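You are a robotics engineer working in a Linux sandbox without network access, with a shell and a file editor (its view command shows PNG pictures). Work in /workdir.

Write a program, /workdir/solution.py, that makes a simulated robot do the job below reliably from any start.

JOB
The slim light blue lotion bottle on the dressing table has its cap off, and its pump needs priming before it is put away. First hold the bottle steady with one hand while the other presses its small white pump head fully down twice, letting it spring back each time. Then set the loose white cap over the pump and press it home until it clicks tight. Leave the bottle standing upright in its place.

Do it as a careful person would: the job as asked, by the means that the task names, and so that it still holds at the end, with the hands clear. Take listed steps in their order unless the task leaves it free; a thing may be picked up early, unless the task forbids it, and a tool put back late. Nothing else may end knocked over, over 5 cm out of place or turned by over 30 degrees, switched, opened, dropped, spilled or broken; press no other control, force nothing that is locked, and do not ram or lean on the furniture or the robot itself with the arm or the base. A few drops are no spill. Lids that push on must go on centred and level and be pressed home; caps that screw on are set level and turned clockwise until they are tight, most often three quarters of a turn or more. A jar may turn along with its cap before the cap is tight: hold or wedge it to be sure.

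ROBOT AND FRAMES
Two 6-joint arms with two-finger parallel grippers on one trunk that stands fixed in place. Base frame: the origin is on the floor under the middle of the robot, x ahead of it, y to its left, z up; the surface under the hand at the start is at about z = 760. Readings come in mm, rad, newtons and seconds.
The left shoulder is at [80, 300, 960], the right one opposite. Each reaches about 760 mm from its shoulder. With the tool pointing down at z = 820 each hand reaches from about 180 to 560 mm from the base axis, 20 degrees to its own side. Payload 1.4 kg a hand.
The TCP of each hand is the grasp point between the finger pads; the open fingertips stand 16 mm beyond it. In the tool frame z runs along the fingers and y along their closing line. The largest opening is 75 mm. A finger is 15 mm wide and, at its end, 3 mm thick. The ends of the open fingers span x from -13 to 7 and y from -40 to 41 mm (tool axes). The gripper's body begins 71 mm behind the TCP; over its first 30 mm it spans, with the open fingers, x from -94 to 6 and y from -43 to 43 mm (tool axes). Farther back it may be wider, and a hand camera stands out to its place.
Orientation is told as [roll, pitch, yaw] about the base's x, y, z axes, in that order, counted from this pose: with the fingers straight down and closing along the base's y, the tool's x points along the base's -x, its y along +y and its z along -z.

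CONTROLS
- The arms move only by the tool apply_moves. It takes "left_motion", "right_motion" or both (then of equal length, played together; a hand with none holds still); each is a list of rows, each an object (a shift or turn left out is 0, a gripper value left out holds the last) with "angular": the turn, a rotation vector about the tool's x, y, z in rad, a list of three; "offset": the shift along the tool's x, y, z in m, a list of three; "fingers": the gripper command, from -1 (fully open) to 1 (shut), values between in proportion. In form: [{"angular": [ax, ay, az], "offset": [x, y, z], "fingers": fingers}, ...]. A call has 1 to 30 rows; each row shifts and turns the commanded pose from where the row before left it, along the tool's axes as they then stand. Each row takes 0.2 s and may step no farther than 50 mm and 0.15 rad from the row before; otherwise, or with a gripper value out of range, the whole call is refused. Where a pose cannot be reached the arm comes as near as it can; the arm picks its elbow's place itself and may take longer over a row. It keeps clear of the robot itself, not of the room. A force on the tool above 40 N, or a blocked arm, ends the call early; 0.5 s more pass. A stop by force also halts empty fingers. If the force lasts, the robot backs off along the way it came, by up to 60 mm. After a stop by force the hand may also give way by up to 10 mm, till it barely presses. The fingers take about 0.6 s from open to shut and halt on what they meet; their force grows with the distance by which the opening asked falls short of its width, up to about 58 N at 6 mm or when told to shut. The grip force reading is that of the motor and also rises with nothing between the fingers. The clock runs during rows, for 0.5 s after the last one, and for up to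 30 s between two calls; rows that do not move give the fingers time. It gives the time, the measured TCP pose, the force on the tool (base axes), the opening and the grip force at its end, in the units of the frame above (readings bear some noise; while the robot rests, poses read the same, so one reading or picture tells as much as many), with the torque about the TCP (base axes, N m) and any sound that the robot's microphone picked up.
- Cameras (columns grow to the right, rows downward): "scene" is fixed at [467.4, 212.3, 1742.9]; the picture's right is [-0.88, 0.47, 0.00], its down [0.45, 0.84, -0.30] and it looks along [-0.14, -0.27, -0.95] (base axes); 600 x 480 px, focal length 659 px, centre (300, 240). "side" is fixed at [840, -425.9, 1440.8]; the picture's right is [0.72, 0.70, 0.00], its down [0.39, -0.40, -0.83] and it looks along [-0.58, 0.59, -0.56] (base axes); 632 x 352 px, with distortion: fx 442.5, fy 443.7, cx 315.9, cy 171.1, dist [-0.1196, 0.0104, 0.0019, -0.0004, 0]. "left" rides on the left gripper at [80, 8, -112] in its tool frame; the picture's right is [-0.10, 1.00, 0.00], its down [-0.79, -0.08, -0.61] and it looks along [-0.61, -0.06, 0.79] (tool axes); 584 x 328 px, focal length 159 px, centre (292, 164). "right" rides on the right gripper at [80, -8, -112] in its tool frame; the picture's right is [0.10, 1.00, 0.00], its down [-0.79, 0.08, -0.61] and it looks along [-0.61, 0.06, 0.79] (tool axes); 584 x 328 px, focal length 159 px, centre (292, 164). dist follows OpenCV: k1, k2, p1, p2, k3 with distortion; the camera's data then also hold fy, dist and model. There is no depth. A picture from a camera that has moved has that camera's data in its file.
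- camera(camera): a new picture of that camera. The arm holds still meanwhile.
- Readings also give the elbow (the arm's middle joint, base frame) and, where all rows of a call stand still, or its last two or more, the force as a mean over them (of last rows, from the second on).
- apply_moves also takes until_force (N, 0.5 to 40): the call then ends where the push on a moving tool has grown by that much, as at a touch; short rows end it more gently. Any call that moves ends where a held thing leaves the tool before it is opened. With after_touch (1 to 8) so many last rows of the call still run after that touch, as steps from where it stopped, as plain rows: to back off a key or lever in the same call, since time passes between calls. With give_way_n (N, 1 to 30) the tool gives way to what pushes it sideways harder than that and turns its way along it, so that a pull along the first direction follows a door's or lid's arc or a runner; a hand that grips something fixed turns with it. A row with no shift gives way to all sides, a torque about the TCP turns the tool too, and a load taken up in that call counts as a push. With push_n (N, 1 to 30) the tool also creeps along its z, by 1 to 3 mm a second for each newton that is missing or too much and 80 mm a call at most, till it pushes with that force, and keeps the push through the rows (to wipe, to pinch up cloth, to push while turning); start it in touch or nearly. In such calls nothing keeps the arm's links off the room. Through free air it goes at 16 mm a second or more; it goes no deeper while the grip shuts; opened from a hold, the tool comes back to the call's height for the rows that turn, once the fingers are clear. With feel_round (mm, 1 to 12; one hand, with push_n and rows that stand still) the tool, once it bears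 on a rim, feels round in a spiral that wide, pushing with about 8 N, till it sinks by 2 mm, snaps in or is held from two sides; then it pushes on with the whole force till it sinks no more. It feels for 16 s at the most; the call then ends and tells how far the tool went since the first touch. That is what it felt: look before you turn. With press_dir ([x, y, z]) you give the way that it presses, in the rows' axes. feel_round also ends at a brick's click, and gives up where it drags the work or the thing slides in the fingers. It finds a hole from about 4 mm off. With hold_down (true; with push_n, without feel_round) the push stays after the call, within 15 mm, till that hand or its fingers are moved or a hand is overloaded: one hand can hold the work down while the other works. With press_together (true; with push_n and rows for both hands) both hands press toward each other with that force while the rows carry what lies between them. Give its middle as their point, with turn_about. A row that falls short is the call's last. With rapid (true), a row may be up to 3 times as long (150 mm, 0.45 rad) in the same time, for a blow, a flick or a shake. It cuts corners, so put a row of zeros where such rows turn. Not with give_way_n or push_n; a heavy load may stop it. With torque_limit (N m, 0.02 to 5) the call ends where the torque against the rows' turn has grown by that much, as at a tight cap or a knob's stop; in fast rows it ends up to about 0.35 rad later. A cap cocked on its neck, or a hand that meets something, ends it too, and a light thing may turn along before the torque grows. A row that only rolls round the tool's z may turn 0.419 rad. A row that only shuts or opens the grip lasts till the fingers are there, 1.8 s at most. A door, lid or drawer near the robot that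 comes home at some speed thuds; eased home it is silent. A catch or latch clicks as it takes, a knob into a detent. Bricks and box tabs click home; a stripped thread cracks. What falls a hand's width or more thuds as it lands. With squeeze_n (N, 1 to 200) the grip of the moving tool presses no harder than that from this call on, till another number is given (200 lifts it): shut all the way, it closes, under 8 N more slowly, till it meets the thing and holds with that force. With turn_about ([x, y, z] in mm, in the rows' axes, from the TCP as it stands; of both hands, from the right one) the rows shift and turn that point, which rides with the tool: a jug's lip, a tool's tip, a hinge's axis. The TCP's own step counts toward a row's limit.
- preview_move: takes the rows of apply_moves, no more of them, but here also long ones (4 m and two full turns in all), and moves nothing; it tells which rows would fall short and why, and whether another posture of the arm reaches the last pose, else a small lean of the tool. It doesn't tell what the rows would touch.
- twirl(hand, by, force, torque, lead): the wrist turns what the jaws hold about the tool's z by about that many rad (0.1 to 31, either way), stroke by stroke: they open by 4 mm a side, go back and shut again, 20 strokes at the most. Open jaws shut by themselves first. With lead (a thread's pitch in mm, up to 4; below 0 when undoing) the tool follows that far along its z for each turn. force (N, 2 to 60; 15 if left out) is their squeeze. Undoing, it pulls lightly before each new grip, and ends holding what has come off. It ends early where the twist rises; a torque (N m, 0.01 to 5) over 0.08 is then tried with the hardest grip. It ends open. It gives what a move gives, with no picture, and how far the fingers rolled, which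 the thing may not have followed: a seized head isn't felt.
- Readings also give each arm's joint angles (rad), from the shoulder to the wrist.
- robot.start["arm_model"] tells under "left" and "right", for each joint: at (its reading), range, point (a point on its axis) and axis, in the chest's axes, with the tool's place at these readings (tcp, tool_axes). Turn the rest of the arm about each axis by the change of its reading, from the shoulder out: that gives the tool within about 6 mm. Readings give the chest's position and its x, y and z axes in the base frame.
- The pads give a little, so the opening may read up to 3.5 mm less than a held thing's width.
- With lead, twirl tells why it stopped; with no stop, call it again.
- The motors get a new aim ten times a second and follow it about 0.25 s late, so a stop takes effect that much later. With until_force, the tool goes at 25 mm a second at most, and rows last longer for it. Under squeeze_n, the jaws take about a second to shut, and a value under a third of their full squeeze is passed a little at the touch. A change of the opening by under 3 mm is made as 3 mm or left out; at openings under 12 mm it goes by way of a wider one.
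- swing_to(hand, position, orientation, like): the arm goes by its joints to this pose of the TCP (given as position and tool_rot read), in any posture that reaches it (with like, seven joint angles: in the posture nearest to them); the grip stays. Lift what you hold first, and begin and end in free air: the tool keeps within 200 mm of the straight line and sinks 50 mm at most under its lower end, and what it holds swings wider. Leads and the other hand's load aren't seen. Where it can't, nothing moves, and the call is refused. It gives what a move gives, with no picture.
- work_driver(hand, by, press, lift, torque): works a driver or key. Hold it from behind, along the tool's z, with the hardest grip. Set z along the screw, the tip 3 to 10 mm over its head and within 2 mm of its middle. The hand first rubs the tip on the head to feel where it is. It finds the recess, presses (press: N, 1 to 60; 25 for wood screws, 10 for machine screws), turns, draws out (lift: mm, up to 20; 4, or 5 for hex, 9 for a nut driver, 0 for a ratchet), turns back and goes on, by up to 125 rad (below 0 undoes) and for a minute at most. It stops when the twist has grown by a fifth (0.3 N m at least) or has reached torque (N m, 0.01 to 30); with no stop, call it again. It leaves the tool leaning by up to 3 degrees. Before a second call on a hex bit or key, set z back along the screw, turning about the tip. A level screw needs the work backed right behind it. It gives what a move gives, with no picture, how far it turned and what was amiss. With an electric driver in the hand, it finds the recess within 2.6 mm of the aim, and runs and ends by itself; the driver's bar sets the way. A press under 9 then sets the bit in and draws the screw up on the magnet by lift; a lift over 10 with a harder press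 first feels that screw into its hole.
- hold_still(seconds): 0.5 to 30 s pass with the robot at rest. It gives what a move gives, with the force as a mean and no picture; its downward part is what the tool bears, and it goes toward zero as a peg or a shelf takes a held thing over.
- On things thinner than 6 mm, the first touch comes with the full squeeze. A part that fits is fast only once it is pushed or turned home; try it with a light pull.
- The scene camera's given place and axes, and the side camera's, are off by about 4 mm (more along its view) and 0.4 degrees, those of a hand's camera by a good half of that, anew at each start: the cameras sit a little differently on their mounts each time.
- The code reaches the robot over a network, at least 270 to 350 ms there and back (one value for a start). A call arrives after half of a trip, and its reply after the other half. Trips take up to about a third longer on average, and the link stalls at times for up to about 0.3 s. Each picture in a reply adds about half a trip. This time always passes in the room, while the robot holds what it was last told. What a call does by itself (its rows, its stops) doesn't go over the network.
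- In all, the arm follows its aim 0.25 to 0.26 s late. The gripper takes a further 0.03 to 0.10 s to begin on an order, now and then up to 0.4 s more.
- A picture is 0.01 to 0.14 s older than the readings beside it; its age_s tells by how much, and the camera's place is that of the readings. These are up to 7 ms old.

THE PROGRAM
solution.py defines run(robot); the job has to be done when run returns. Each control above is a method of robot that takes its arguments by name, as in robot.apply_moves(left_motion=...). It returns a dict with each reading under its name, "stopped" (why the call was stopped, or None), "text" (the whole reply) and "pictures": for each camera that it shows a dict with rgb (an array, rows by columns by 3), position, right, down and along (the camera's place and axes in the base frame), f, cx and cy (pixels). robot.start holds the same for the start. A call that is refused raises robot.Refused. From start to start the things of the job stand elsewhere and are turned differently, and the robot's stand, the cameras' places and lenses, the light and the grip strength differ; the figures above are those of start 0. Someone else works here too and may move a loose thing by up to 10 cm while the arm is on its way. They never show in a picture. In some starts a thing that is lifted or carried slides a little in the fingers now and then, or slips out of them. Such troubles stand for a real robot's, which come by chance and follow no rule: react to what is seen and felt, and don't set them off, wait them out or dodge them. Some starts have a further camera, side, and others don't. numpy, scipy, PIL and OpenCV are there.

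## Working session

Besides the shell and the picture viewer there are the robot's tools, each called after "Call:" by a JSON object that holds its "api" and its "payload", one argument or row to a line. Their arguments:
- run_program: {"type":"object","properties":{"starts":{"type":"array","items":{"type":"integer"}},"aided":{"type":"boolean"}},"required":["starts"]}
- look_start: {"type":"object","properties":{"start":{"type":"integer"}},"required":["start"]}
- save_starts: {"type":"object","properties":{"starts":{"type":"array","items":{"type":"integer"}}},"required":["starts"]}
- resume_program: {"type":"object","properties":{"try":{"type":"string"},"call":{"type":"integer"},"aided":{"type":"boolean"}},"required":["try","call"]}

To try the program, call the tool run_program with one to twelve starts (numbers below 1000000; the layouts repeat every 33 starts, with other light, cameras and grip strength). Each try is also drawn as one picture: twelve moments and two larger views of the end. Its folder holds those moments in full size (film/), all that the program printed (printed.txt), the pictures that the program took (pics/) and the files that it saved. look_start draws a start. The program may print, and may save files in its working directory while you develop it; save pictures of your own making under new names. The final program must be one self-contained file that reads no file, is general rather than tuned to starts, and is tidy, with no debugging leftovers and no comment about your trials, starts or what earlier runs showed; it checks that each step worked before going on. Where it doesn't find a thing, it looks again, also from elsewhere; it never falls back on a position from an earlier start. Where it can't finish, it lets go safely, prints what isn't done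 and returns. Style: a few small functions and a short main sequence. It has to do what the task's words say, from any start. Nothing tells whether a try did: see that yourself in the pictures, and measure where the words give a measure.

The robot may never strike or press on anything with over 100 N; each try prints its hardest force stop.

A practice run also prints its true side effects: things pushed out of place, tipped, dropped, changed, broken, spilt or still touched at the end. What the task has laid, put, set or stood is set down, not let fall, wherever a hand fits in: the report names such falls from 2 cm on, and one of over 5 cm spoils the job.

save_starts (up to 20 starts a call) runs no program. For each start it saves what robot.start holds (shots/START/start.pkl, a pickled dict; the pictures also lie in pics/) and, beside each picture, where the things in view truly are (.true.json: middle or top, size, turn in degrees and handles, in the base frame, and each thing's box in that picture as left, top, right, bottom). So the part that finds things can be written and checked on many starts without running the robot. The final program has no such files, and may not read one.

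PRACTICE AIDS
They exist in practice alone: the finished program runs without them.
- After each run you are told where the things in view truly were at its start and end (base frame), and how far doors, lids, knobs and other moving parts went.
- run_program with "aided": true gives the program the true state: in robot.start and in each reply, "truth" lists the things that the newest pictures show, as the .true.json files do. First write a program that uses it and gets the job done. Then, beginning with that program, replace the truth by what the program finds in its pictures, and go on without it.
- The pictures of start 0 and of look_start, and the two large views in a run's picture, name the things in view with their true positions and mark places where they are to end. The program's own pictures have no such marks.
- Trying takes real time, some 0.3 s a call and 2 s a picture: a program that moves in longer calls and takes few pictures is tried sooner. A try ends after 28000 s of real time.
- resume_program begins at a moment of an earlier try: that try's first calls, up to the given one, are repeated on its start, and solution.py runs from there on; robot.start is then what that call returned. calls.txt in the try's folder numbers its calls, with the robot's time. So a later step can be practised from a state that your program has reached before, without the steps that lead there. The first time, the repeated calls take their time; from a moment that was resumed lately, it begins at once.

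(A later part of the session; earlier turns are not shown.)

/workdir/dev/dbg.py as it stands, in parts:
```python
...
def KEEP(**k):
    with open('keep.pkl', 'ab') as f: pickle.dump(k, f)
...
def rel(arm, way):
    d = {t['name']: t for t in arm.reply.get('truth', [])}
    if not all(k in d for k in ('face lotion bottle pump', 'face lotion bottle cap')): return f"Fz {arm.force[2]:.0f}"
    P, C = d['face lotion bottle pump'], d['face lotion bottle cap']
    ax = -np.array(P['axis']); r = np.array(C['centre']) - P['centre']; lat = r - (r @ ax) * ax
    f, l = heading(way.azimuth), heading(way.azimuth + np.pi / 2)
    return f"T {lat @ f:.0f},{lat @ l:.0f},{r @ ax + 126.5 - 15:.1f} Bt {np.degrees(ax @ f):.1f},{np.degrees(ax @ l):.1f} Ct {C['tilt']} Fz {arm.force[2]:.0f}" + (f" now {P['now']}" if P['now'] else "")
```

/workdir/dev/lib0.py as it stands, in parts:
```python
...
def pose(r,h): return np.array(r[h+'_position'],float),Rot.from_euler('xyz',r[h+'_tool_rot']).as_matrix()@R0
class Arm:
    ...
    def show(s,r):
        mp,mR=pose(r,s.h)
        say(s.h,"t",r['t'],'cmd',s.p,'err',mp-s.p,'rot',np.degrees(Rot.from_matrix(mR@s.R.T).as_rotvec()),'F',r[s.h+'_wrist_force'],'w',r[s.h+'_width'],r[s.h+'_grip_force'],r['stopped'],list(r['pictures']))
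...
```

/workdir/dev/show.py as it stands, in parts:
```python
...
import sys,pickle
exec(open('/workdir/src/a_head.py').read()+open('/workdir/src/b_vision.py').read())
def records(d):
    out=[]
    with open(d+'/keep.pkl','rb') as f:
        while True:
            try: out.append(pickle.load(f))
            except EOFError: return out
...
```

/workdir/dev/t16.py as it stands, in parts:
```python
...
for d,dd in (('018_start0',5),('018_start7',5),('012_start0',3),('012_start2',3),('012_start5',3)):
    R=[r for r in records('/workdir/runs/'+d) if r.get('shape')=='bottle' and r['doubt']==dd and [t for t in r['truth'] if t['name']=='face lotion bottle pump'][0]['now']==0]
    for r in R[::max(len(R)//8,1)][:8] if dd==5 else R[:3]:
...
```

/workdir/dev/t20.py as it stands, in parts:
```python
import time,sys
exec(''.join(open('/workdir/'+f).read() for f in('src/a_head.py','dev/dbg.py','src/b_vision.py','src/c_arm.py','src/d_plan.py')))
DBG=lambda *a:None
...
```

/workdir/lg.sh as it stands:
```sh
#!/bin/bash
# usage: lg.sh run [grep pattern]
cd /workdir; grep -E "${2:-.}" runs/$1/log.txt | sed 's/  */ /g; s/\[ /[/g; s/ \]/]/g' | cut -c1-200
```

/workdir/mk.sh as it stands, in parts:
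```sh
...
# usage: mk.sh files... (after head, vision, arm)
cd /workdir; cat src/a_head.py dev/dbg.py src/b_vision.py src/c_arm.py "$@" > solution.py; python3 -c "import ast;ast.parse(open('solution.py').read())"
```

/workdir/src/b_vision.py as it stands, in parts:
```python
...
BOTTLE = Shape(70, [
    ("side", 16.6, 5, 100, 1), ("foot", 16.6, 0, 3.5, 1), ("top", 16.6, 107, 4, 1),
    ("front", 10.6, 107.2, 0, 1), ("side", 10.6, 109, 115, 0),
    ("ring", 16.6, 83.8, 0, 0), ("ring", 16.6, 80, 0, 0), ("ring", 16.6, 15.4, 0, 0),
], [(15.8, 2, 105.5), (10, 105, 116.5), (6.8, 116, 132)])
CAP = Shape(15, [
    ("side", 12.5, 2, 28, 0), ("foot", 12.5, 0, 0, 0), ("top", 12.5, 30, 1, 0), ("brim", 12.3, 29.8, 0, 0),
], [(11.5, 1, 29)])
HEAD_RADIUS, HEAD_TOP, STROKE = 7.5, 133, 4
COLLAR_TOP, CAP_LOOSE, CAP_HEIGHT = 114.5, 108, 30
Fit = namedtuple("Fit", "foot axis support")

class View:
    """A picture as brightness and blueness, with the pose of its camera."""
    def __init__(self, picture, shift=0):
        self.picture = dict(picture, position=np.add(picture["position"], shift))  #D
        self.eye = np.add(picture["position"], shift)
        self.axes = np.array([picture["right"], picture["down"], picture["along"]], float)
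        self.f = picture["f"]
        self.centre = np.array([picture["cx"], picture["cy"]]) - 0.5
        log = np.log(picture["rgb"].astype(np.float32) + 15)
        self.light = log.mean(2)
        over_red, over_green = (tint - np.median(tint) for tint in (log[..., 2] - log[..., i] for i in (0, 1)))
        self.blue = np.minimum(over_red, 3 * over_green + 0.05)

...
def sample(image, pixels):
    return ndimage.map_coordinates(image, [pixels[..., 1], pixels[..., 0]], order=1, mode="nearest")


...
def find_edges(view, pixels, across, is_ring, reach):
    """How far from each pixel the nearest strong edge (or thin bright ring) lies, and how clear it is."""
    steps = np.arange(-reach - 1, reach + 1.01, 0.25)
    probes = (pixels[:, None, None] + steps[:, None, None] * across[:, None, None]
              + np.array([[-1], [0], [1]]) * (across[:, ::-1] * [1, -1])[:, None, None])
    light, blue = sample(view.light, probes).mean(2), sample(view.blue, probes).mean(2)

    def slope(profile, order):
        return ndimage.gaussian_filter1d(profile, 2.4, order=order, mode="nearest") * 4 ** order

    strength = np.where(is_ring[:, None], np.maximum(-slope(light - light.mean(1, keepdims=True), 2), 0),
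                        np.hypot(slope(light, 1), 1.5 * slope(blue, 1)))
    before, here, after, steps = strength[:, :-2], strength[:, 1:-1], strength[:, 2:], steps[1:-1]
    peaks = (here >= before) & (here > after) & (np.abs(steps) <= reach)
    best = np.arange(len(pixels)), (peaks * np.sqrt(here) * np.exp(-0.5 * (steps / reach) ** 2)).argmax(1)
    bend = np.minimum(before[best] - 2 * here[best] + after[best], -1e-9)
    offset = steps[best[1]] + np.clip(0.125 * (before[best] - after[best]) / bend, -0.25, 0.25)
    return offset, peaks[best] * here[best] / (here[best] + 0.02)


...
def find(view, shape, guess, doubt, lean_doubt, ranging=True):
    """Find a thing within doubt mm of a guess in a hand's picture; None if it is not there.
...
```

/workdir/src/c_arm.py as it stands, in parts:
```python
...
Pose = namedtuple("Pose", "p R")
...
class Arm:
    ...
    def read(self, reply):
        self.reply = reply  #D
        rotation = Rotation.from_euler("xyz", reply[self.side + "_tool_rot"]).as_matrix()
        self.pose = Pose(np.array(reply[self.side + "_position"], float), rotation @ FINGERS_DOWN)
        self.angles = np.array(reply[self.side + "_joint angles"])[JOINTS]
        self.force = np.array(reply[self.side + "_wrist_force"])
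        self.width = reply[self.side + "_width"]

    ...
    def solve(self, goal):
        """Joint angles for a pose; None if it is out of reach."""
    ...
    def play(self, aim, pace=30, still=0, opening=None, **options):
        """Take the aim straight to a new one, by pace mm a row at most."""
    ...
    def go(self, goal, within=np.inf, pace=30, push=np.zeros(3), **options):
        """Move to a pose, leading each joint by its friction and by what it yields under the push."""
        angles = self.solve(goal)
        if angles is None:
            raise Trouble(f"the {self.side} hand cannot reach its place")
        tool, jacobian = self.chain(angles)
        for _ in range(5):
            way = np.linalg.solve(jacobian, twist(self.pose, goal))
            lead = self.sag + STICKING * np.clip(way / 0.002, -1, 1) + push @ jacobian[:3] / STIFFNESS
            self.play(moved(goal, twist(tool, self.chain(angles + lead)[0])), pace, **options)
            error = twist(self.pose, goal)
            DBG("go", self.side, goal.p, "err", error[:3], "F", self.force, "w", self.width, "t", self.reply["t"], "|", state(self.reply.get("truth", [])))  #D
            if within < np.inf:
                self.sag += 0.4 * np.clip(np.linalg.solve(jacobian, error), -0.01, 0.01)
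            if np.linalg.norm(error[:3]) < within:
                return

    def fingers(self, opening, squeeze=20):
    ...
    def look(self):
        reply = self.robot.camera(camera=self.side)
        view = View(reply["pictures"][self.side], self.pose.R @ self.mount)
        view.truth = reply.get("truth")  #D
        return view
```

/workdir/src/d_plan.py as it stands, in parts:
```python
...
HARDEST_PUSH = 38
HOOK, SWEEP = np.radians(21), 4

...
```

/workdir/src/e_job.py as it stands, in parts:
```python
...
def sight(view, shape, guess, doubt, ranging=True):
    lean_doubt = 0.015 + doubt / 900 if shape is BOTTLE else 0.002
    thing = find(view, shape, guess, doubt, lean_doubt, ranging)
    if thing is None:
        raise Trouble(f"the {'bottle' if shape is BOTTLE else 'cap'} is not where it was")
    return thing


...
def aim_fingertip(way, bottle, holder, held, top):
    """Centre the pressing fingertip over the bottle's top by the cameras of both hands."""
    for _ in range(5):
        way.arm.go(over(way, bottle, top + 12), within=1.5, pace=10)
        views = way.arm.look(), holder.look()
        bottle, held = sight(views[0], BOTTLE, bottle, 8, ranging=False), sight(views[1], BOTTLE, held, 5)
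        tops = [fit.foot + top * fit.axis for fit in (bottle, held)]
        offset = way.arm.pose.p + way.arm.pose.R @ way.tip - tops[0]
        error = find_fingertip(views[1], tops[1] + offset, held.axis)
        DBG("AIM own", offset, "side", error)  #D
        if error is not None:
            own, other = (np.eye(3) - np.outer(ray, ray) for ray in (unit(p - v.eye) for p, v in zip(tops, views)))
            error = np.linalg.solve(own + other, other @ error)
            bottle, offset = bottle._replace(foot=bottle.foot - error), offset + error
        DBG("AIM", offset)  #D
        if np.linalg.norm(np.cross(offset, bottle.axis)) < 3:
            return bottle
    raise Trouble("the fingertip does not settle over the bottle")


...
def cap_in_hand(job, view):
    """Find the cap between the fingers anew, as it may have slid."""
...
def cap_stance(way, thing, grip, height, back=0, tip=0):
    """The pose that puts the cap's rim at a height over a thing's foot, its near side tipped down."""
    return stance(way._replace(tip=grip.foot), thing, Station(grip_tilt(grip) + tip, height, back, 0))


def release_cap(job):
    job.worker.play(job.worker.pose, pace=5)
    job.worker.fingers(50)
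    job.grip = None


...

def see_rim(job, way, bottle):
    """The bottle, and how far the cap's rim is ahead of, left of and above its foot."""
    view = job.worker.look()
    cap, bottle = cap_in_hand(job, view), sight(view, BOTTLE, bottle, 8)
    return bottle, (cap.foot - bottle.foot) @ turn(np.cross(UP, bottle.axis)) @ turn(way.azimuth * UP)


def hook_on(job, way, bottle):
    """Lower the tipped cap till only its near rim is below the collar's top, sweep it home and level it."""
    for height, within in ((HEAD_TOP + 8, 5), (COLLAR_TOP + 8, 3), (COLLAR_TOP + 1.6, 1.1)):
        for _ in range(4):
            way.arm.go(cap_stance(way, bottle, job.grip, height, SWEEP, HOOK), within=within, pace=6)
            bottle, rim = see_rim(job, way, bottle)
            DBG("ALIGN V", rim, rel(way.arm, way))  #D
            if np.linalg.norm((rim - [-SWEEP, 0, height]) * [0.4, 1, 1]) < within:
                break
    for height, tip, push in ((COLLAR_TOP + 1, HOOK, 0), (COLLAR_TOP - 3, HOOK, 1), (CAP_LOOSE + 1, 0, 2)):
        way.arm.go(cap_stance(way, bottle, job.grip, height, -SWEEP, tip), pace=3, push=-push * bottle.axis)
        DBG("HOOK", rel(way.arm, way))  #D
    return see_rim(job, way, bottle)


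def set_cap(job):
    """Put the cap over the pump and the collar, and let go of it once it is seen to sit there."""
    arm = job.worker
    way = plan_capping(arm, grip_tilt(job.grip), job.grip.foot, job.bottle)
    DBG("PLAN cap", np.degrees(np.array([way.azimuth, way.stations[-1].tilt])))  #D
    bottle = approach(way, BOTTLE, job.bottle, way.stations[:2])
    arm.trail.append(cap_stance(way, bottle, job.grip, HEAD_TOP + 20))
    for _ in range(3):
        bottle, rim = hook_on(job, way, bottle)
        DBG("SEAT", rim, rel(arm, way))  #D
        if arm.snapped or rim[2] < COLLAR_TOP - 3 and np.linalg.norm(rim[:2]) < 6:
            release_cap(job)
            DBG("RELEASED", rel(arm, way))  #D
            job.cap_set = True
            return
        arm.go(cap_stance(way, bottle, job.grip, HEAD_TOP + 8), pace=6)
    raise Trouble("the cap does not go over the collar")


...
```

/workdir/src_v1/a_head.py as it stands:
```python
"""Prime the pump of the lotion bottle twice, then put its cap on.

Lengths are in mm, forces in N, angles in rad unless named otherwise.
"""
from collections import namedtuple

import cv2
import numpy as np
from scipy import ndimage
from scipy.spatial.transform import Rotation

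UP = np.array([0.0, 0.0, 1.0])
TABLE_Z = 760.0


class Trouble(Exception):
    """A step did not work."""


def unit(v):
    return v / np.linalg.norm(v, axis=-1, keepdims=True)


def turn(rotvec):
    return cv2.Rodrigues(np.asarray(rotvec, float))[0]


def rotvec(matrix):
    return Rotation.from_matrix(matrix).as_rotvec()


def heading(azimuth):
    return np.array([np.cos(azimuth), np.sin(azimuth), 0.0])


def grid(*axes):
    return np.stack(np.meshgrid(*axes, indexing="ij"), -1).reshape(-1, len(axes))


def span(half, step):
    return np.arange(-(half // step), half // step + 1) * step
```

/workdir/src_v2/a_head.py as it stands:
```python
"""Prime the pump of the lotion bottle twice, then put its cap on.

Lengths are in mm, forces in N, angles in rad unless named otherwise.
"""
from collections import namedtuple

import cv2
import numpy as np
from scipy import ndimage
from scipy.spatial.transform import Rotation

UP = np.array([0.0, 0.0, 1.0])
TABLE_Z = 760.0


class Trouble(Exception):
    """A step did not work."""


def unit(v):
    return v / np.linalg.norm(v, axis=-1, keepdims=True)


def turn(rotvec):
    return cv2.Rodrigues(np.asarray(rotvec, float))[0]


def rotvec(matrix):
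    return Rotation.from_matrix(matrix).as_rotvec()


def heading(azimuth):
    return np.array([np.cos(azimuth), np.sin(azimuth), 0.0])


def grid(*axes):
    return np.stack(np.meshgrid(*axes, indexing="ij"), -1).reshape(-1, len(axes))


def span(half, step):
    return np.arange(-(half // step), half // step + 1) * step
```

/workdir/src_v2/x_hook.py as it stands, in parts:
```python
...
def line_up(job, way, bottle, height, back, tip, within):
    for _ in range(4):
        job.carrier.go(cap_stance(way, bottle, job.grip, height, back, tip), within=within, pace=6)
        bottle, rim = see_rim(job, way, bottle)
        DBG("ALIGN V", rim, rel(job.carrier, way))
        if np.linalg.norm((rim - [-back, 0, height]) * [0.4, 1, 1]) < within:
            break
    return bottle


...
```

View /tmp/m.png

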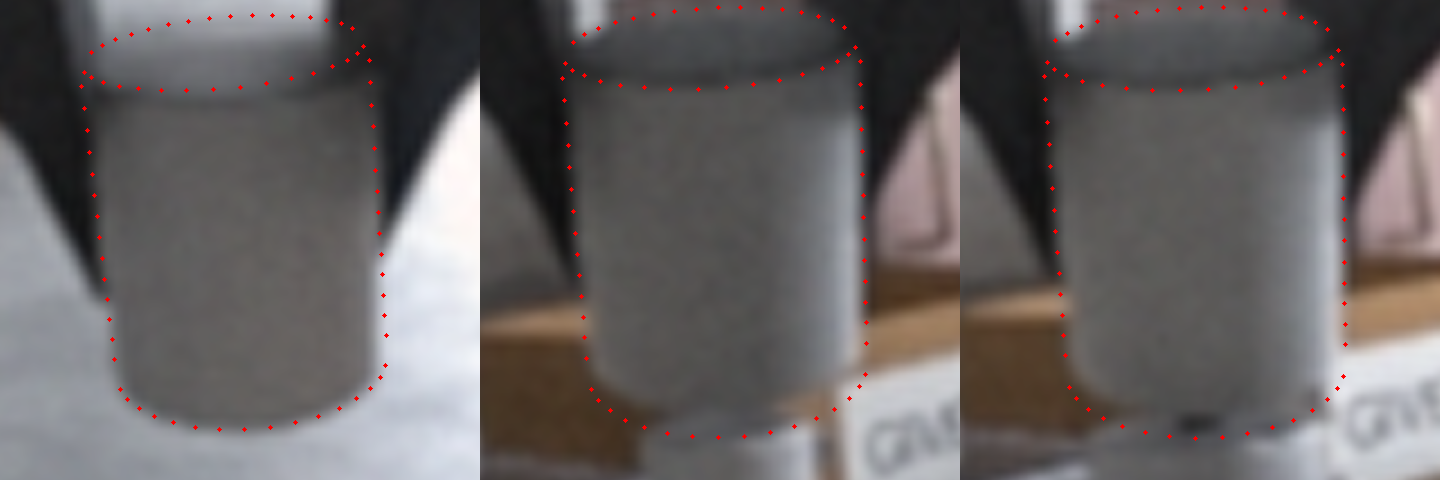

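```bash
cd /workdir; python3 - <<'EOF'
p='src/b_vision.py';s=open(p).read()
a='''    light, blue = sample(view.light, probes).mean(2), sample(view.blue, probes).mean(2)
'''
b='''    light, blue = sample(view.light, probes).mean(2), sample(view.blue, probes).mean(2)
    if GAMMA:
        light = sample(np.exp(GAMMA * view.light), probes).mean(2)
        light /= GAMMA * light.mean(1, keepdims=True)
'''
assert a in s
s=s.replace(a,b).replace("1.5 * slope(blue, 1)","BW * slope(blue, 1)").replace("Fit = namedtuple(","GAMMA, BW = 1, 1.5\nFit = namedtuple(")
open(p,'w').write(s)
EOF
cat > dev/t22.py <<'EOF'
import sys
exec(open('/workdir/dev/show.py').read().split("if __name__")[0])
DBG=lambda *a:None;KEEP=lambda **k:None
np.set_printoptions(precision=1,suppress=True)
def pairs(d):
    R=[r for r in records(d) if 'fit' in r];out=[]
    for a,b in zip(R,R[1:]):
        if a['shape']!=b['shape'] and np.array_equal(a['picture']['rgb'],b['picture']['rgb']):
            if a['shape']=='cap': a,b=b,a
            t={x['name']:x for x in a['truth']}
            if 'face lotion bottle cap' in t and 'face lotion bottle pump' in t: out.append((a,b,t))
    return out
def err(a,b,t):
    v=View(a['picture']);v.truth=None
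    B=find(v,BOTTLE,Fit(*a['fit']),5,0.02);C=find(v,CAP,Fit(*b['fit']),8,0.03)
    if not(B and C): return None
    P=t['face lotion bottle pump'];ax=-np.array(P['axis'])
    f=unit((B.foot-v.eye)*[1,1,0]);F=np.array([f,np.cross(UP,f),UP])
    T=turn(np.cross(ax,UP))@(np.array(t['face lotion bottle cap']['centre'])-P['centre'])+126.5*UP
    V=turn(np.cross(B.axis,UP))@(C.foot+15*C.axis-B.foot)
    return np.r_[F@(V-T),100*B.support,100*C.support]
if __name__=='__main__':
  D={d:pairs(d)[:14] for d in sys.argv[2:]}
  for cfg in sys.argv[1].split(';'):
    exec(cfg);print(cfg)
    for d,P in D.items():
        E=np.array([e for e in (err(*p) for p in P) if e is not None])
        print('  ',d[5:],len(E),'med',np.median(E,0),'sd',E.std(0)[:3])
EOF
python3 dev/t22.py 'GAMMA=0;GAMMA=1;GAMMA=2;GAMMA,BW=1,0.7' runs/020_start0 runs/021_start7 runs/022_start5 runs/022_start27 runs/023_start20
```

```text
GAMMA=0
   020_start0 4 med [-3.4 -0.2  0.6 77.8 87.5] sd [3.6 0.6 1.4]
   021_start7 14 med [ 0.9 -0.2 -1.1 83.4 81.6] sd [0.6 0.3 0.4]
   022_start5 14 med [ 1.6  0.2 -0.4 88.4 85.5] sd [1.2 0.4 0.4]
   022_start27 14 med [ 2.5  0.1 -0.6 88.2 90.1] sd [0.7 0.3 0.7]
   023_start20 8 med [-6.3  0.3  0.2 78.2 69.7] sd [1.7 0.7 2.1]
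GAMMA=1
   020_start0 4 med [-3.  -0.3  0.4 78.1 90.1] sd [3.5 0.6 1.4]
   021_start7 14 med [ 1.3  0.  -1.4 85.8 80.9] sd [0.6 0.3 0.4]
   022_start5 14 med [ 1.9  0.1 -0.3 88.7 87.5] sd [1.  0.4 0.4]
   022_start27 14 med [ 2.5  0.1 -0.6 88.3 89.5] sd [0.7 0.3 0.7]
   023_start20 8 med [-4.8  0.2 -0.1 76.4 70.4] sd [1.2 0.6 3.2]
GAMMA=2
   020_start0 4 med [-3.  -0.2  0.3 76.8 89.5] sd [3.4 0.6 1.3]
   021_start7 14 med [ 1.7  0.1 -1.7 86.8 80.9] sd [0.6 0.3 0.5]
   022_start5 14 med [ 2.1  0.1 -0.4 88.6 91.4] sd [0.9 0.4 0.4]
   022_start27 14 med [ 2.4  0.1 -0.6 87.7 89.5] sd [0.7 0.3 0.7]
   023_start20 8 med [-2.4  0.3 -0.4 77.4 71.1] sd [1.2 0.6 3.1]
GAMMA,BW=1,0.7
   020_start0 4 med [-4.5  0.1  1.3 77.2 88.8] sd [3.8 0.2 1.4]
   021_start7 14 med [ 1.5  0.1 -1.6 86.7 84.2] sd [0.9 0.3 0.5]
   022_start5 14 med [ 1.9  0.1 -0.4 88.4 88.2] sd [1.  0.4 0.4]
   022_start27 14 med [ 2.7  0.  -0.6 90.3 90.8] sd [0.6 0.4 0.7]
   023_start20 8 med [-5.1  0.3  1.  73.8 68.4] sd [1.3 0.8 2.1]
```

```bash
cd /workdir; cat > dev/ed.py <<'EOF'
def sub(p,*pairs):
    p='/workdir/src/'+p;s=open(p).read()
    for a,b in pairs:
        assert s.count(a)==1,(p,a,s.count(a))
        s=s.replace(a,b)
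    open(p,'w').write(s)
def redef(p,name,text):
    import re
    p='/workdir/src/'+p;s=open(p).read()
    m=re.search(r'^def '+name+r'\(.*?(?=\n\n\n|\Z)',s,re.S|re.M);assert m,name
    open(p,'w').write(s[:m.start()]+text.strip('\n')+('\n' if m.end()==len(s) else '')+s[m.end():])
EOF
python3 - <<'EOF'
exec(open('/workdir/dev/ed.py').read())
sub('b_vision.py',('''    light, blue = sample(view.light, probes).mean(2), sample(view.blue, probes).mean(2)
    if GAMMA:
        light = sample(np.exp(GAMMA * view.light), probes).mean(2)
        light /= GAMMA * light.mean(1, keepdims=True)
''','''    light, blue = sample(view.linear, probes).mean(2), sample(view.blue, probes).mean(2)
    light = (light / light.mean(1, keepdims=True) - 1) / 2
'''),("BW * slope","1.5 * slope"),("GAMMA, BW = 1, 1.5\n",""),
("-slope(light - light.mean(1, keepdims=True), 2)","-slope(light, 2)"),
("        self.light = log.mean(2)\n","        self.light = log.mean(2)\n        self.linear = np.exp(2 * self.light)\n"))
sub('c_arm.py',('''        for _ in range(5):
            way =''','''        sag, misses = self.sag, []
        for _ in range(4):
            way ='''),
('''                self.sag += 0.4 * np.clip(np.linalg.solve(jacobian, error), -0.01, 0.01)
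            if np.linalg.norm(error[:3]) < within:
                return
''','''                self.sag = self.sag + 0.4 * np.clip(np.linalg.solve(jacobian, error), -0.01, 0.01)
            misses.append(np.linalg.norm(error[:3]))
            if misses[-1] < within:
                return
        if misses[-1] > 0.7 * misses[0]:    # something is in the way, so the error is no sag
            self.sag = sag
'''))
sub('d_plan.py',("np.radians(21), 4","np.radians(21), 5"))
redef('e_job.py','hook_on','''
def line_up(job, way, bottle, height, back, within):
    """Bring the tipped cap's rim to a place by the bottle, as the hand's camera sees the two."""
    for _ in range(4):
        way.arm.go(cap_stance(way, bottle, job.grip, height, back, HOOK), within=within, pace=6)
        bottle, rim = see_rim(job, way, bottle)
        DBG("ALIGN V", rim, rel(way.arm, way))  #D
        error = rim - [-back, 0, height]
        if np.linalg.norm(error * [0.4, 1, 1]) < within:
            break
        if error[2] > 2 and (way.arm.pose.p - cap_stance(way, bottle, job.grip, height, back, HOOK).p)[2] > 2 and height < COLLAR_TOP + 4 and _:
            break
    return bottle, rim


def hook_on(job, way, bottle, back):
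    """Lower the tipped cap till only its near rim is below the collar's top, sweep it home and level it.

    Returns the bottle, and by how much farther back to begin the next time; None if the cap is on.
    """
    for height, within in ((HEAD_TOP + 8, 5), (COLLAR_TOP + 8, 3), (COLLAR_TOP + 1.6, 1.1)):
        bottle, rim = line_up(job, way, bottle, height, back, within)
    if rim[2] > COLLAR_TOP + 3.5:
        return bottle, 4
    for height, tip, push in ((COLLAR_TOP + 1, HOOK, 0), (COLLAR_TOP - 3, HOOK, 1), (CAP_LOOSE + 1, 0, 2)):
        way.arm.go(cap_stance(way, bottle, job.grip, height, back - SWEEP, tip), pace=3, push=-push * bottle.axis)
        DBG("HOOK", rel(way.arm, way))  #D
    bottle, rim = see_rim(job, way, bottle)
    DBG("SEAT", rim, rel(way.arm, way))  #D
    if way.arm.snapped or rim[2] < COLLAR_TOP - 3 and abs(rim[1]) < 2.5 and abs(rim[0]) < 7:
        return bottle, None
    return bottle, np.clip(rim[0], -3, 3)
''')
sub('e_job.py',("        if error[2] > 2 and (way.arm.pose.p - cap_stance(way, bottle, job.grip, height, back, HOOK).p)[2] > 2 and height < COLLAR_TOP + 4 and _:\n            break\n",""),
("    for _ in range(4):\n        way.arm.go(cap_stance(way, bottle, job.grip, height, back, HOOK)","    for _ in range(3):\n        way.arm.go(cap_stance(way, bottle, job.grip, height, back, HOOK)"),
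("        error = rim - [-back, 0, height]\n        if np.linalg.norm(error * [0.4, 1, 1]) < within:","        if np.linalg.norm((rim - [-back, 0, height]) * [0.4, 1, 1]) < within:"),
('''    for _ in range(3):
        bottle, rim = hook_on(job, way, bottle)
        DBG("SEAT", rim, rel(arm, way))  #D
        if arm.snapped or rim[2] < COLLAR_TOP - 3 and np.linalg.norm(rim[:2]) < 6:
''','''    back = SWEEP / 2
    for _ in range(4):
        bottle, change = hook_on(job, way, bottle, back)
        if change is None:
'''),
('''        arm.go(cap_stance(way, bottle, job.grip, HEAD_TOP + 8), pace=6)
''','''        arm.go(Pose(arm.pose.p + 25 * bottle.axis, arm.pose.R), pace=6)
        back += change
'''))
sub('d_plan.py',("np.radians(21), 5","np.radians(21), 10"))
EOF
./mk.sh src/d_plan.py src/e_job.py
```

```text
(no output)
```

Call:
{"api": "run_program", "payload": {
  "starts": [20,27,23],
  "aided": true
}}

```text
start 20: the program ran to its end; ended at 228 s after 134 calls; force stops 0; side effects: none; picture: runs/024_start20/film.png
truly, at the start (base frame, mm): face lotion bottle middle [420.0, 49.0, 818.0], turned -24.0 degrees; face lotion bottle pump middle [420.0, 49.0, 886.0], slid to -0.0 (shut 0.0, open 4.0); face lotion bottle cap middle [490.0, 50.0, 775.0], turned -90.0 degrees; honey cream jar lid middle [675.0, 365.0, 797.0], turned -75.0 degrees; honey cream jar middle [675.0, 365.0, 780.0], turned -75.0 degrees; aloe cream jar lid middle [710.0, 280.0, 803.0], turned -15.0 degrees; expired clay mask jar lid middle [690.0, 190.0, 798.0], turned -90.0 degrees; aloe cream jar middle [710.0, 280.0, 782.0], turned -15.0 degrees; expired clay mask jar middle [690.0, 190.0, 781.0], turned -90.0 degrees; shea butter jar lid middle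 [728.0, 339.0, 795.0], turned -16.0 degrees; shea butter jar middle [728.0, 339.0, 779.0], turned -16.0 degrees; sleep cream jar lid middle [710.0, 445.0, 797.0], turned -132.0 degrees; lip balm stick cap middle [690.0, 110.0, 816.0], turned -90.0 degrees; sleep cream jar middle [710.0, 445.0, 781.0], turned -132.0 degrees; lip balm stick middle [690.0, 110.0, 792.0], turned -90.0 degrees; give-away box middle [750.0, -320.0, 805.0], turned -92.0 degrees
truly, at the end (base frame, mm): face lotion bottle middle [419.0, 45.0, 818.0], turned -24.0 degrees; face lotion bottle pump middle [419.0, 45.0, 886.0], slid to -0.0 (shut 0.0, open 4.0); face lotion bottle cap middle [419.0, 45.0, 882.0], turned -56.0 degrees; honey cream jar lid middle [675.0, 365.0, 797.0], turned -75.0 degrees; honey cream jar middle [675.0, 365.0, 780.0], turned -75.0 degrees; aloe cream jar lid middle [710.0, 280.0, 803.0], turned -15.0 degrees; sleep cream jar lid middle [710.0, 445.0, 797.0], turned -132.0 degrees; aloe cream jar middle [710.0, 280.0, 782.0], turned -15.0 degrees; expired clay mask jar lid middle [690.0, 190.0, 798.0], turned -90.0 degrees; shea butter jar lid middle [728.0, 339.0, 795.0], turned -16.0 degrees; day cream jar lid middle [685.0, 525.0, 798.0], turned -40.0 degrees; sleep cream jar middle [710.0, 445.0, 781.0], turned -132.0 degrees; expired clay mask jar middle [690.0, 190.0, 781.0], turned -90.0 degrees; shea butter jar middle [728.0, 339.0, 779.0], turned -16.0 degrees; day cream jar middle [685.0, 525.0, 781.0], turned -40.0 degrees; give-away box middle [750.0, -320.0, 805.0], turned -92.0 degrees
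truly, parts that move: face lotion bottle pump slides from 0 (shut) to 4 (open) mm: -0 at the start, -0 to 4 on the way, -0 at the end

start 27: the program ran to its end; ended at 252 s after 154 calls; force stops 0; side effects: none; picture: runs/024_start27/film.png
truly, at the start (base frame, mm): face lotion bottle middle [601.0, 32.0, 818.0], turned 24.0 degrees; face lotion bottle pump middle [601.0, 32.0, 886.0], slid to -0.0 (shut 0.0, open 4.0); face lotion bottle cap middle [490.0, 50.0, 775.0], turned -90.0 degrees; honey cream jar lid middle [675.0, 365.0, 797.0], turned -75.0 degrees; honey cream jar middle [675.0, 365.0, 780.0], turned -75.0 degrees; aloe cream jar lid middle [710.0, 280.0, 803.0], turned -15.0 degrees; expired clay mask jar lid middle [690.0, 190.0, 798.0], turned -90.0 degrees; expired clay mask jar middle [690.0, 190.0, 781.0], turned -90.0 degrees; aloe cream jar middle [710.0, 280.0, 782.0], turned -15.0 degrees; shea butter jar lid middle [728.0, 339.0, 795.0], turned -16.0 degrees; shea butter jar middle [728.0, 339.0, 779.0], turned -16.0 degrees; sleep cream jar lid middle [710.0, 445.0, 797.0], turned -132.0 degrees; lip balm stick cap middle [690.0, 110.0, 816.0], turned -90.0 degrees; sleep cream jar middle [710.0, 445.0, 781.0], turned -132.0 degrees; lip balm stick middle [690.0, 110.0, 792.0], turned -90.0 degrees; give-away box middle [750.0, -320.0, 805.0], turned -92.0 degrees
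truly, at the end (base frame, mm): face lotion bottle middle [606.0, 31.0, 818.0], turned 25.0 degrees; face lotion bottle pump middle [606.0, 31.0, 886.0], slid to -0.0 (shut 0.0, open 4.0); honey cream jar lid middle [675.0, 365.0, 797.0], turned -75.0 degrees; honey cream jar middle [675.0, 365.0, 780.0], turned -75.0 degrees; retinol cream jar lid middle [407.0, 679.0, 794.0], turned 0.0 degrees; aloe cream jar lid middle [710.0, 280.0, 803.0], turned -15.0 degrees; sleep cream jar lid middle [710.0, 445.0, 797.0], turned -132.0 degrees; aloe cream jar middle [710.0, 280.0, 782.0], turned -15.0 degrees; expired clay mask jar lid middle [690.0, 190.0, 798.0], turned -90.0 degrees; shea butter jar lid middle [728.0, 339.0, 795.0], turned -16.0 degrees; day cream jar lid middle [685.0, 525.0, 798.0], turned -40.0 degrees; sleep cream jar middle [710.0, 445.0, 781.0], turned -132.0 degrees; expired clay mask jar middle [690.0, 190.0, 781.0], turned -90.0 degrees; face lotion bottle cap middle [606.0, 31.0, 882.0], turned -88.0 degrees; shea butter jar middle [728.0, 339.0, 779.0], turned -16.0 degrees; day cream jar middle [685.0, 525.0, 781.0], turned -40.0 degrees
truly, parts that move: face lotion bottle pump slides from 0 (shut) to 4 (open) mm: -0 at the start, -0 to 4 on the way, -0 at the end

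start 23: the program ran to its end; ended at 261 s after 160 calls; force stops 0; side effects: none; picture: runs/024_start23/film.png
truly, at the start (base frame, mm): face lotion bottle middle [363.0, 76.0, 818.0], turned -92.0 degrees; face lotion bottle pump middle [363.0, 76.0, 886.0], slid to -0.0 (shut 0.0, open 4.0); face lotion bottle cap middle [440.0, 100.0, 775.0], turned -90.0 degrees; expired clay mask jar lid middle [640.0, 240.0, 798.0], turned -90.0 degrees; honey cream jar lid middle [625.0, 415.0, 797.0], turned -75.0 degrees; expired clay mask jar middle [640.0, 240.0, 781.0], turned -90.0 degrees; aloe cream jar lid middle [660.0, 330.0, 803.0], turned -15.0 degrees; honey cream jar middle [625.0, 415.0, 780.0], turned -75.0 degrees; aloe cream jar middle [660.0, 330.0, 782.0], turned -15.0 degrees; lip balm stick cap middle [640.0, 160.0, 816.0], turned -90.0 degrees; lip balm stick middle [640.0, 160.0, 792.0], turned -90.0 degrees; shea butter jar lid middle [678.0, 389.0, 795.0], turned -16.0 degrees; shea butter jar middle [678.0, 389.0, 779.0], turned -16.0 degrees; give-away box middle [700.0, -270.0, 805.0], turned -92.0 degrees; enzyme mask jar lid middle [702.0, 294.0, 783.0], turned 5.0 degrees; enzyme mask jar middle [702.0, 294.0, 773.0], turned 5.0 degrees
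truly, at the end (base frame, mm): face lotion bottle middle [347.0, 86.0, 818.0], turned -92.0 degrees; face lotion bottle pump middle [347.0, 86.0, 886.0], slid to -0.0 (shut 0.0, open 4.0); face lotion bottle cap middle [347.0, 86.0, 882.0], turned -71.0 degrees; honey cream jar lid middle [625.0, 415.0, 797.0], turned -75.0 degrees; honey cream jar middle [625.0, 415.0, 780.0], turned -75.0 degrees; aloe cream jar lid middle [660.0, 330.0, 803.0], turned -15.0 degrees; expired clay mask jar lid middle [640.0, 240.0, 798.0], turned -90.0 degrees; aloe cream jar middle [660.0, 330.0, 782.0], turned -15.0 degrees; expired clay mask jar middle [640.0, 240.0, 781.0], turned -90.0 degrees; shea butter jar lid middle [678.0, 389.0, 795.0], turned -16.0 degrees; lip balm stick cap middle [640.0, 160.0, 816.0], turned -90.0 degrees; shea butter jar middle [678.0, 389.0, 779.0], turned -16.0 degrees; sleep cream jar lid middle [660.0, 495.0, 797.0], turned -132.0 degrees; sleep cream jar middle [660.0, 495.0, 781.0], turned -132.0 degrees; lip balm stick middle [640.0, 160.0, 792.0], turned -90.0 degrees; give-away box middle [700.0, -270.0, 805.0], turned -92.0 degrees
truly, parts that move: face lotion bottle pump slides from 0 (shut) to 4 (open) mm: -0 at the start, -0 to 4 on the way, -0 at the end
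```

```bash
cd /workdir; cat > dev/sum.py <<'EOF'
# compact summary of logs: sum.py runprefix [-v]
import sys,glob,re,numpy as np
for d in sorted(glob.glob('/workdir/runs/'+sys.argv[1]+'*')):
    o=[];last=None;drift=[];push=[];al=0
    try: L=open(d+'/log.txt').read().split('\n')
    except FileNotFoundError: print(d,'no log'); continue
    for l in L:
        l=re.sub(r' +',' ',l).replace('[ ','[').replace(' ]',']')
        m=re.search(r'B \[(\d+), (-?\d+), (-?\d+)\]',l)
        if m:
            p=np.array(list(map(int,m.groups())))
            if last is None: last=p
            if np.linalg.norm(p-last)>5: o.append(f"MOVED{(p-last).tolist()}".replace(' ',''));last=p
        if l.startswith('PLAN'): o.append('\n  '+l[5:].replace('.',''  if 'cap' not in l else '.'))
        elif l.startswith('AIM own'): o.append('aim'+('?' if 'None' in l else ''))
        elif l.startswith('AIM'): o[-1]+=f"{np.linalg.norm(list(map(float,l[5:-1].split()))[:2]):.0f}"
        elif l.startswith('PUSH'):
            f=re.match(r'PUSH \d+ \d+ \[\S+ \S+ (\S+)\]',l).group(1);n=re.search(r'now (\S+)',l);o.append(f"{float(f):.0f}N"+(f"/{abs(float(n.group(1))):.1f}" if n and float(n.group(1)) else ''))
        elif l.startswith('STROKE'): o.append('S'+l.split()[1]+';')
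        elif l.startswith('ALIGN'): al+=1;A=l
        elif l.startswith('SEAT'): o.append(f"al{al} {re.sub(r' Bt.*','',A[6:])} -> {re.sub(r' Bt.*','',l[5:])};");al=0
        elif l.startswith('TROUBLE'): o.append('!!'+l[8:]+'!!')
        elif 'TEXT' in l: o.append(l.strip()[5:60])
        elif l.startswith('END'): o.append('\n  '+l[:110])
    print(d.split('/')[-1],*o)
EOF
python3 dev/sum.py 024
```

```text
024_start20 
  hold left [-55 65 26] aim1 13N/3.7 21N/4.0 31N/4.0 S129.0; 11N/3.3 21N/4.0 32N/4.0 S129.0; 
  pick left [-80 38] 8 
  cap [-40. 38.] MOVED[6,-5,1] al3 V [-3.9 0.9 116.] T -11,0,115.5 -> [3.4 -0.5 109.3] T -3,-1,111.2; MOVED[-7,2,-1] 
  hold left [-55 65 26] aim1 13N ['heard: snap'] 22N 
  END 2 True B [419, 45, 818] tilt 0 | P [419, 45, 886] now -0.0 | C [419, 45, 882] tilt 0
024_start23 
  hold right [65 -55 26] aim5 aim1 12N/3.3 19N/4.0 30N/4.0 S128.5; 13N/3.2 20N/4.0 31N/4.0 S128.75; 
  pick left [-70 42] 17 
  cap [-40. 42.6] MOVED[5,-4,2] al3 V [-5.8 0.4 115.8] T -9,0,114.5 -> [7.3 0.2 108.] T -3,-1,112.0; MOVED[-11,7,-2] MOVED[6,-4,2] al5 V [-7.7 0.3 115.3] T -11,-0,114.5 -> [-2.7 0.4 110.7] T -3,-1,110.1; MOVED[-15,11,-2] 
  hold right [70 -50 26] aim9 aim1 ['heard: snap'] 15N 
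  END 2 True B [347, 86, 818] tilt 0 | P [347, 86, 886] now -0.0 | C [347, 86, 882] tilt 0
024_start27 
  hold right [65 -55 44] aim4 aim1 14N/3.2 21N/4.0 23N/4.0 S129.25; 13N/2.9 22N/4.0 22N/4.0 S129.25; 
  pick left [-30 46] 63 
  cap [-30. 47.6] al3 V [-4.7 0.4 116.5] T -12,1,115.5 -> [1.9 0.2 107.5] T 0,0,107.5; 
  hold right [65 -55 46] aim5 aim2 ['heard: snap'] 13N MOVED[5,-1,0] 
  END 2 True B [606, 31, 818] tilt 0 | P [606, 31, 886] now -0.0 | C [606, 31, 882] tilt 0
```

```bash
cd /workdir; ./lg.sh 024_start23 | awk '/^PLAN cap/{f=1} /^PLAN hold/{f=0} f' | grep -vE '^(find cap|GRIP)' | tail -n +8 | sed -E 's/\| P [^|]*//; s/ w [0-9.]+ t [0-9.]+//; s/moved [^>]*>//' | cut -c1-140 | awk '/^go/{g=$0;next} {if(g)print g; g=""; print}' | head -60
```

```text
find bottle 0.71 0.82  [366.4 88.9 749.9] [0.1 -2.8]
ALIGN V [-7.8 0.8 144.3] T -12,0,143.5 Bt 0.0,0.0 Ct 22 Fz 2
go left [355.7 90.4 892.4] err [0.1 0.3 1.5] F [0.2 0.6 2.4] | B [359, 78, 818] tilt 0 | C [352, 86, 894] tilt 23
find bottle 0.76 0.82  [365. 87.2 750.3] [0.1 -3.]
ALIGN V [-6.1 1.9 120.3] T -11,2,119.5 Bt 0.0,0.0 Ct 23 Fz 2
go left [355.1 88.2 886.5] err [0.1 -0.2 0.] F [2.2 0.2 3.4] | B [359, 78, 818] tilt 0 | C [352, 84, 889] tilt 23
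find bottle 0.72 0.87  [364.8 87. 750.3] [0.5 -3.3]
ALIGN V [-5.8 0.4 115.8] T -9,0,114.5 Bt 0.0,0.0 Ct 23 Fz 3
go left [363.1 81.1 885.7] err [-0.9 -0.5 -0.4] F [-2.9 3.4 0.7] | B [363, 75, 819] tilt 4 | C [361, 77, 889] tilt 23
HOOK T -7,-1,113.0 Bt 4.1,0.5 Ct 23 Fz 1
go left [363. 81.3 881.7] err [-2. 0.9 -2.6] F [0.1 0.4 5.5] | B [364, 75, 819] tilt 5 | C [362, 76, 888] tilt 24
HOOK T -9,-1,111.8 Bt 4.9,0.4 Ct 24 Fz 6
go left [368.9 76.4 880.5] err [-7.4 4.3 -7.1] F [-4.5 5. 2.2] | B [368, 72, 820] tilt 9 | C [374, 67, 888] tilt 5
HOOK T -3,-1,112.0 Bt 9.0,0.8 Ct 5 Fz 2
find bottle 0.71 0.57  [369.2 83. 759.1] [1.6 -3.5]
SEAT [7.3 0.2 108.] T -3,-1,112.0 Bt 9.0,0.8 Ct 5 Fz 2
go left [360.9 84. 920.2] err [-2. 0.5 -1.5] F [0.8 -1.3 -2.8] | B [357, 79, 818] tilt 0 | C [358, 78, 924] tilt 22
find bottle 0.44 0.77  [362.1 92.6 751.1] [1.2 -3.6]
ALIGN V [5.2 -0.2 150.9] T 1,-0,149.5 Bt 0.0,0.0 Ct 22 Fz -3
go left [352.6 92.8 912.5] err [-1.3 -0.4 -1.4] F [1.6 -2.9 -1.7] | B [357, 79, 818] tilt 0 | C [350, 88, 917] tilt 23
find bottle 0.69 0.81  [363.5 90.8 750.8] [0.2 -2.9]
ALIGN V [-6.4 2.1 142.9] T -11,2,142.5 Bt 0.0,0.0 Ct 23 Fz -2
go left [351. 93.9 893.4] err [0.6 0.5 0.9] F [-0.2 -0.4 3.1] | B [357, 79, 818] tilt 0 | C [347, 89, 895] tilt 23
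find bottle 0.68 0.83  [362.6 88. 750.4] [-0.1 -2.7]
ALIGN V [-8.7 1.9 121.7] T -14,1,120.5 Bt 0.0,0.0 Ct 23 Fz 3
go left [349.5 92. 886.7] err [-1.3 -0.2 -1.5] F [2.3 -1.2 0.5] | B [357, 79, 818] tilt 0 | C [347, 87, 891] tilt 24
find bottle 0.67 0.86  [363. 88.5 750.1] [0.5 -3.3]
ALIGN V [-8.7 0. 117.8] T -13,-0,116.5 Bt 0.0,0.0 Ct 24 Fz 0
go left [351.7 91.5 886.6] err [-0.6 -0.1 0.6] F [-2.7 0.4 0.2] | B [357, 79, 818] tilt 0 | C [348, 86, 889] tilt 23
find bottle 0.68 0.86  [363.1 89.6 750.2] [0.7 -3.3]
ALIGN V [-7.7 0.3 115.3] T -11,-0,114.5 Bt 0.0,0.0 Ct 23 Fz 0
go left [359.5 85.1 885.7] err [0.5 -0.2 1.1] F [-3.6 3. 0.] | B [359, 78, 819] tilt 2 | C [356, 81, 887] tilt 23
HOOK T -6,-0,111.3 Bt 2.1,0.2 Ct 23 Fz 0
go left [359.5 85.3 881.7] err [-1.7 1.3 -2.2] F [0.1 0.9 5.9] | B [360, 77, 819] tilt 4 | C [358, 80, 887] tilt 24
HOOK T -8,-0,110.9 Bt 4.1,0.5 Ct 24 Fz 6
go left [365.4 80.4 880.5] err [-5.9 4.2 -6.7] F [-2. 1.4 2.4] | B [363, 75, 820] tilt 8 | C [368, 71, 887] tilt 4
HOOK T -3,-1,110.1 Bt 7.8,0.5 Ct 4 Fz 2
find bottle 0.68 0.7  [363.5 86.5 755.5] [4. -5.]
SEAT [-2.7 0.4 110.7] T -3,-1,110.1 Bt 7.8,0.5 Ct 4 Fz 2
fingers left 50 50.3
RELEASED T 0,0,108.5 Bt 0.0,0.0 Ct 0 Fz 0
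go left [370. 350. 970.] err [0.1 -0.7 0.] F [-5.2 -3. -2.5] | B [348, 86, 818] tilt 0 | C [348, 86, 883] tilt 0
truth B [348, 86, 818] tilt 0 | C [348, 86, 883] tilt 0
survey bottle [(0.46, array([341., 83., 760.])), (0.09, array([373., 98., 760.]))]
```

```bash
cd /workdir; python3 - <<'EOF'
exec(open('/workdir/dev/ed.py').read())
redef('e_job.py','see_rim','''
def see_rim(job, way, bottle):
    """The bottle, the cap's rim in its frame (ahead, left, up), and how far the rim appears from its seat."""
    view = job.worker.look()
    cap, bottle = cap_in_hand(job, view), sight(view, BOTTLE, bottle, 8)
    gap = np.linalg.norm(np.cross(cap.foot - bottle.foot - CAP_LOOSE * bottle.axis, unit(cap.foot - view.eye)))
    return bottle, (cap.foot - bottle.foot) @ turn(np.cross(UP, bottle.axis)) @ turn(way.azimuth * UP), gap
''')
sub('e_job.py',("        bottle, rim = see_rim(job, way, bottle)\n        DBG(\"ALIGN","        bottle, rim, _ = see_rim(job, way, bottle)\n        DBG(\"ALIGN"),
('''    for height, tip, push in ((COLLAR_TOP + 1, HOOK, 0), (COLLAR_TOP - 3, HOOK, 1), (CAP_LOOSE + 1, 0, 2)):
        way.arm.go(cap_stance(way, bottle, job.grip, height, back - SWEEP, tip), pace=3, push=-push * bottle.axis)
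''','''    for height, ahead, tip in ((COLLAR_TOP + 1, SWEEP, HOOK), (COLLAR_TOP - 3, SWEEP, HOOK),
                               (COLLAR_TOP - 4, SWEEP - 2, HOOK / 3), (CAP_LOOSE, SWEEP / 2, 0)):
        way.arm.go(cap_stance(way, bottle, job.grip, height, back - ahead, tip), pace=3)
'''),
('''    bottle, rim = see_rim(job, way, bottle)
    DBG("SEAT", rim, rel(way.arm, way))  #D
    if way.arm.snapped or rim[2] < COLLAR_TOP - 3 and abs(rim[1]) < 2.5 and abs(rim[0]) < 7:
        return bottle, None
    return bottle, np.clip(rim[0], -3, 3)
''','''    bottle, rim, gap = see_rim(job, way, bottle)
    DBG("SEAT", rim, round(gap, 1), rel(way.arm, way).replace(' Bt', ' b', 1).replace(' Ct', ' Bt'))  #D
    return bottle, None if way.arm.snapped or gap < 3 else np.clip(rim[0], -3, 3)
'''),
("    job.worker.play(job.worker.pose, pace=5)\n",""))
EOF
./mk.sh src/d_plan.py src/e_job.py
```

```text
(no output)
```

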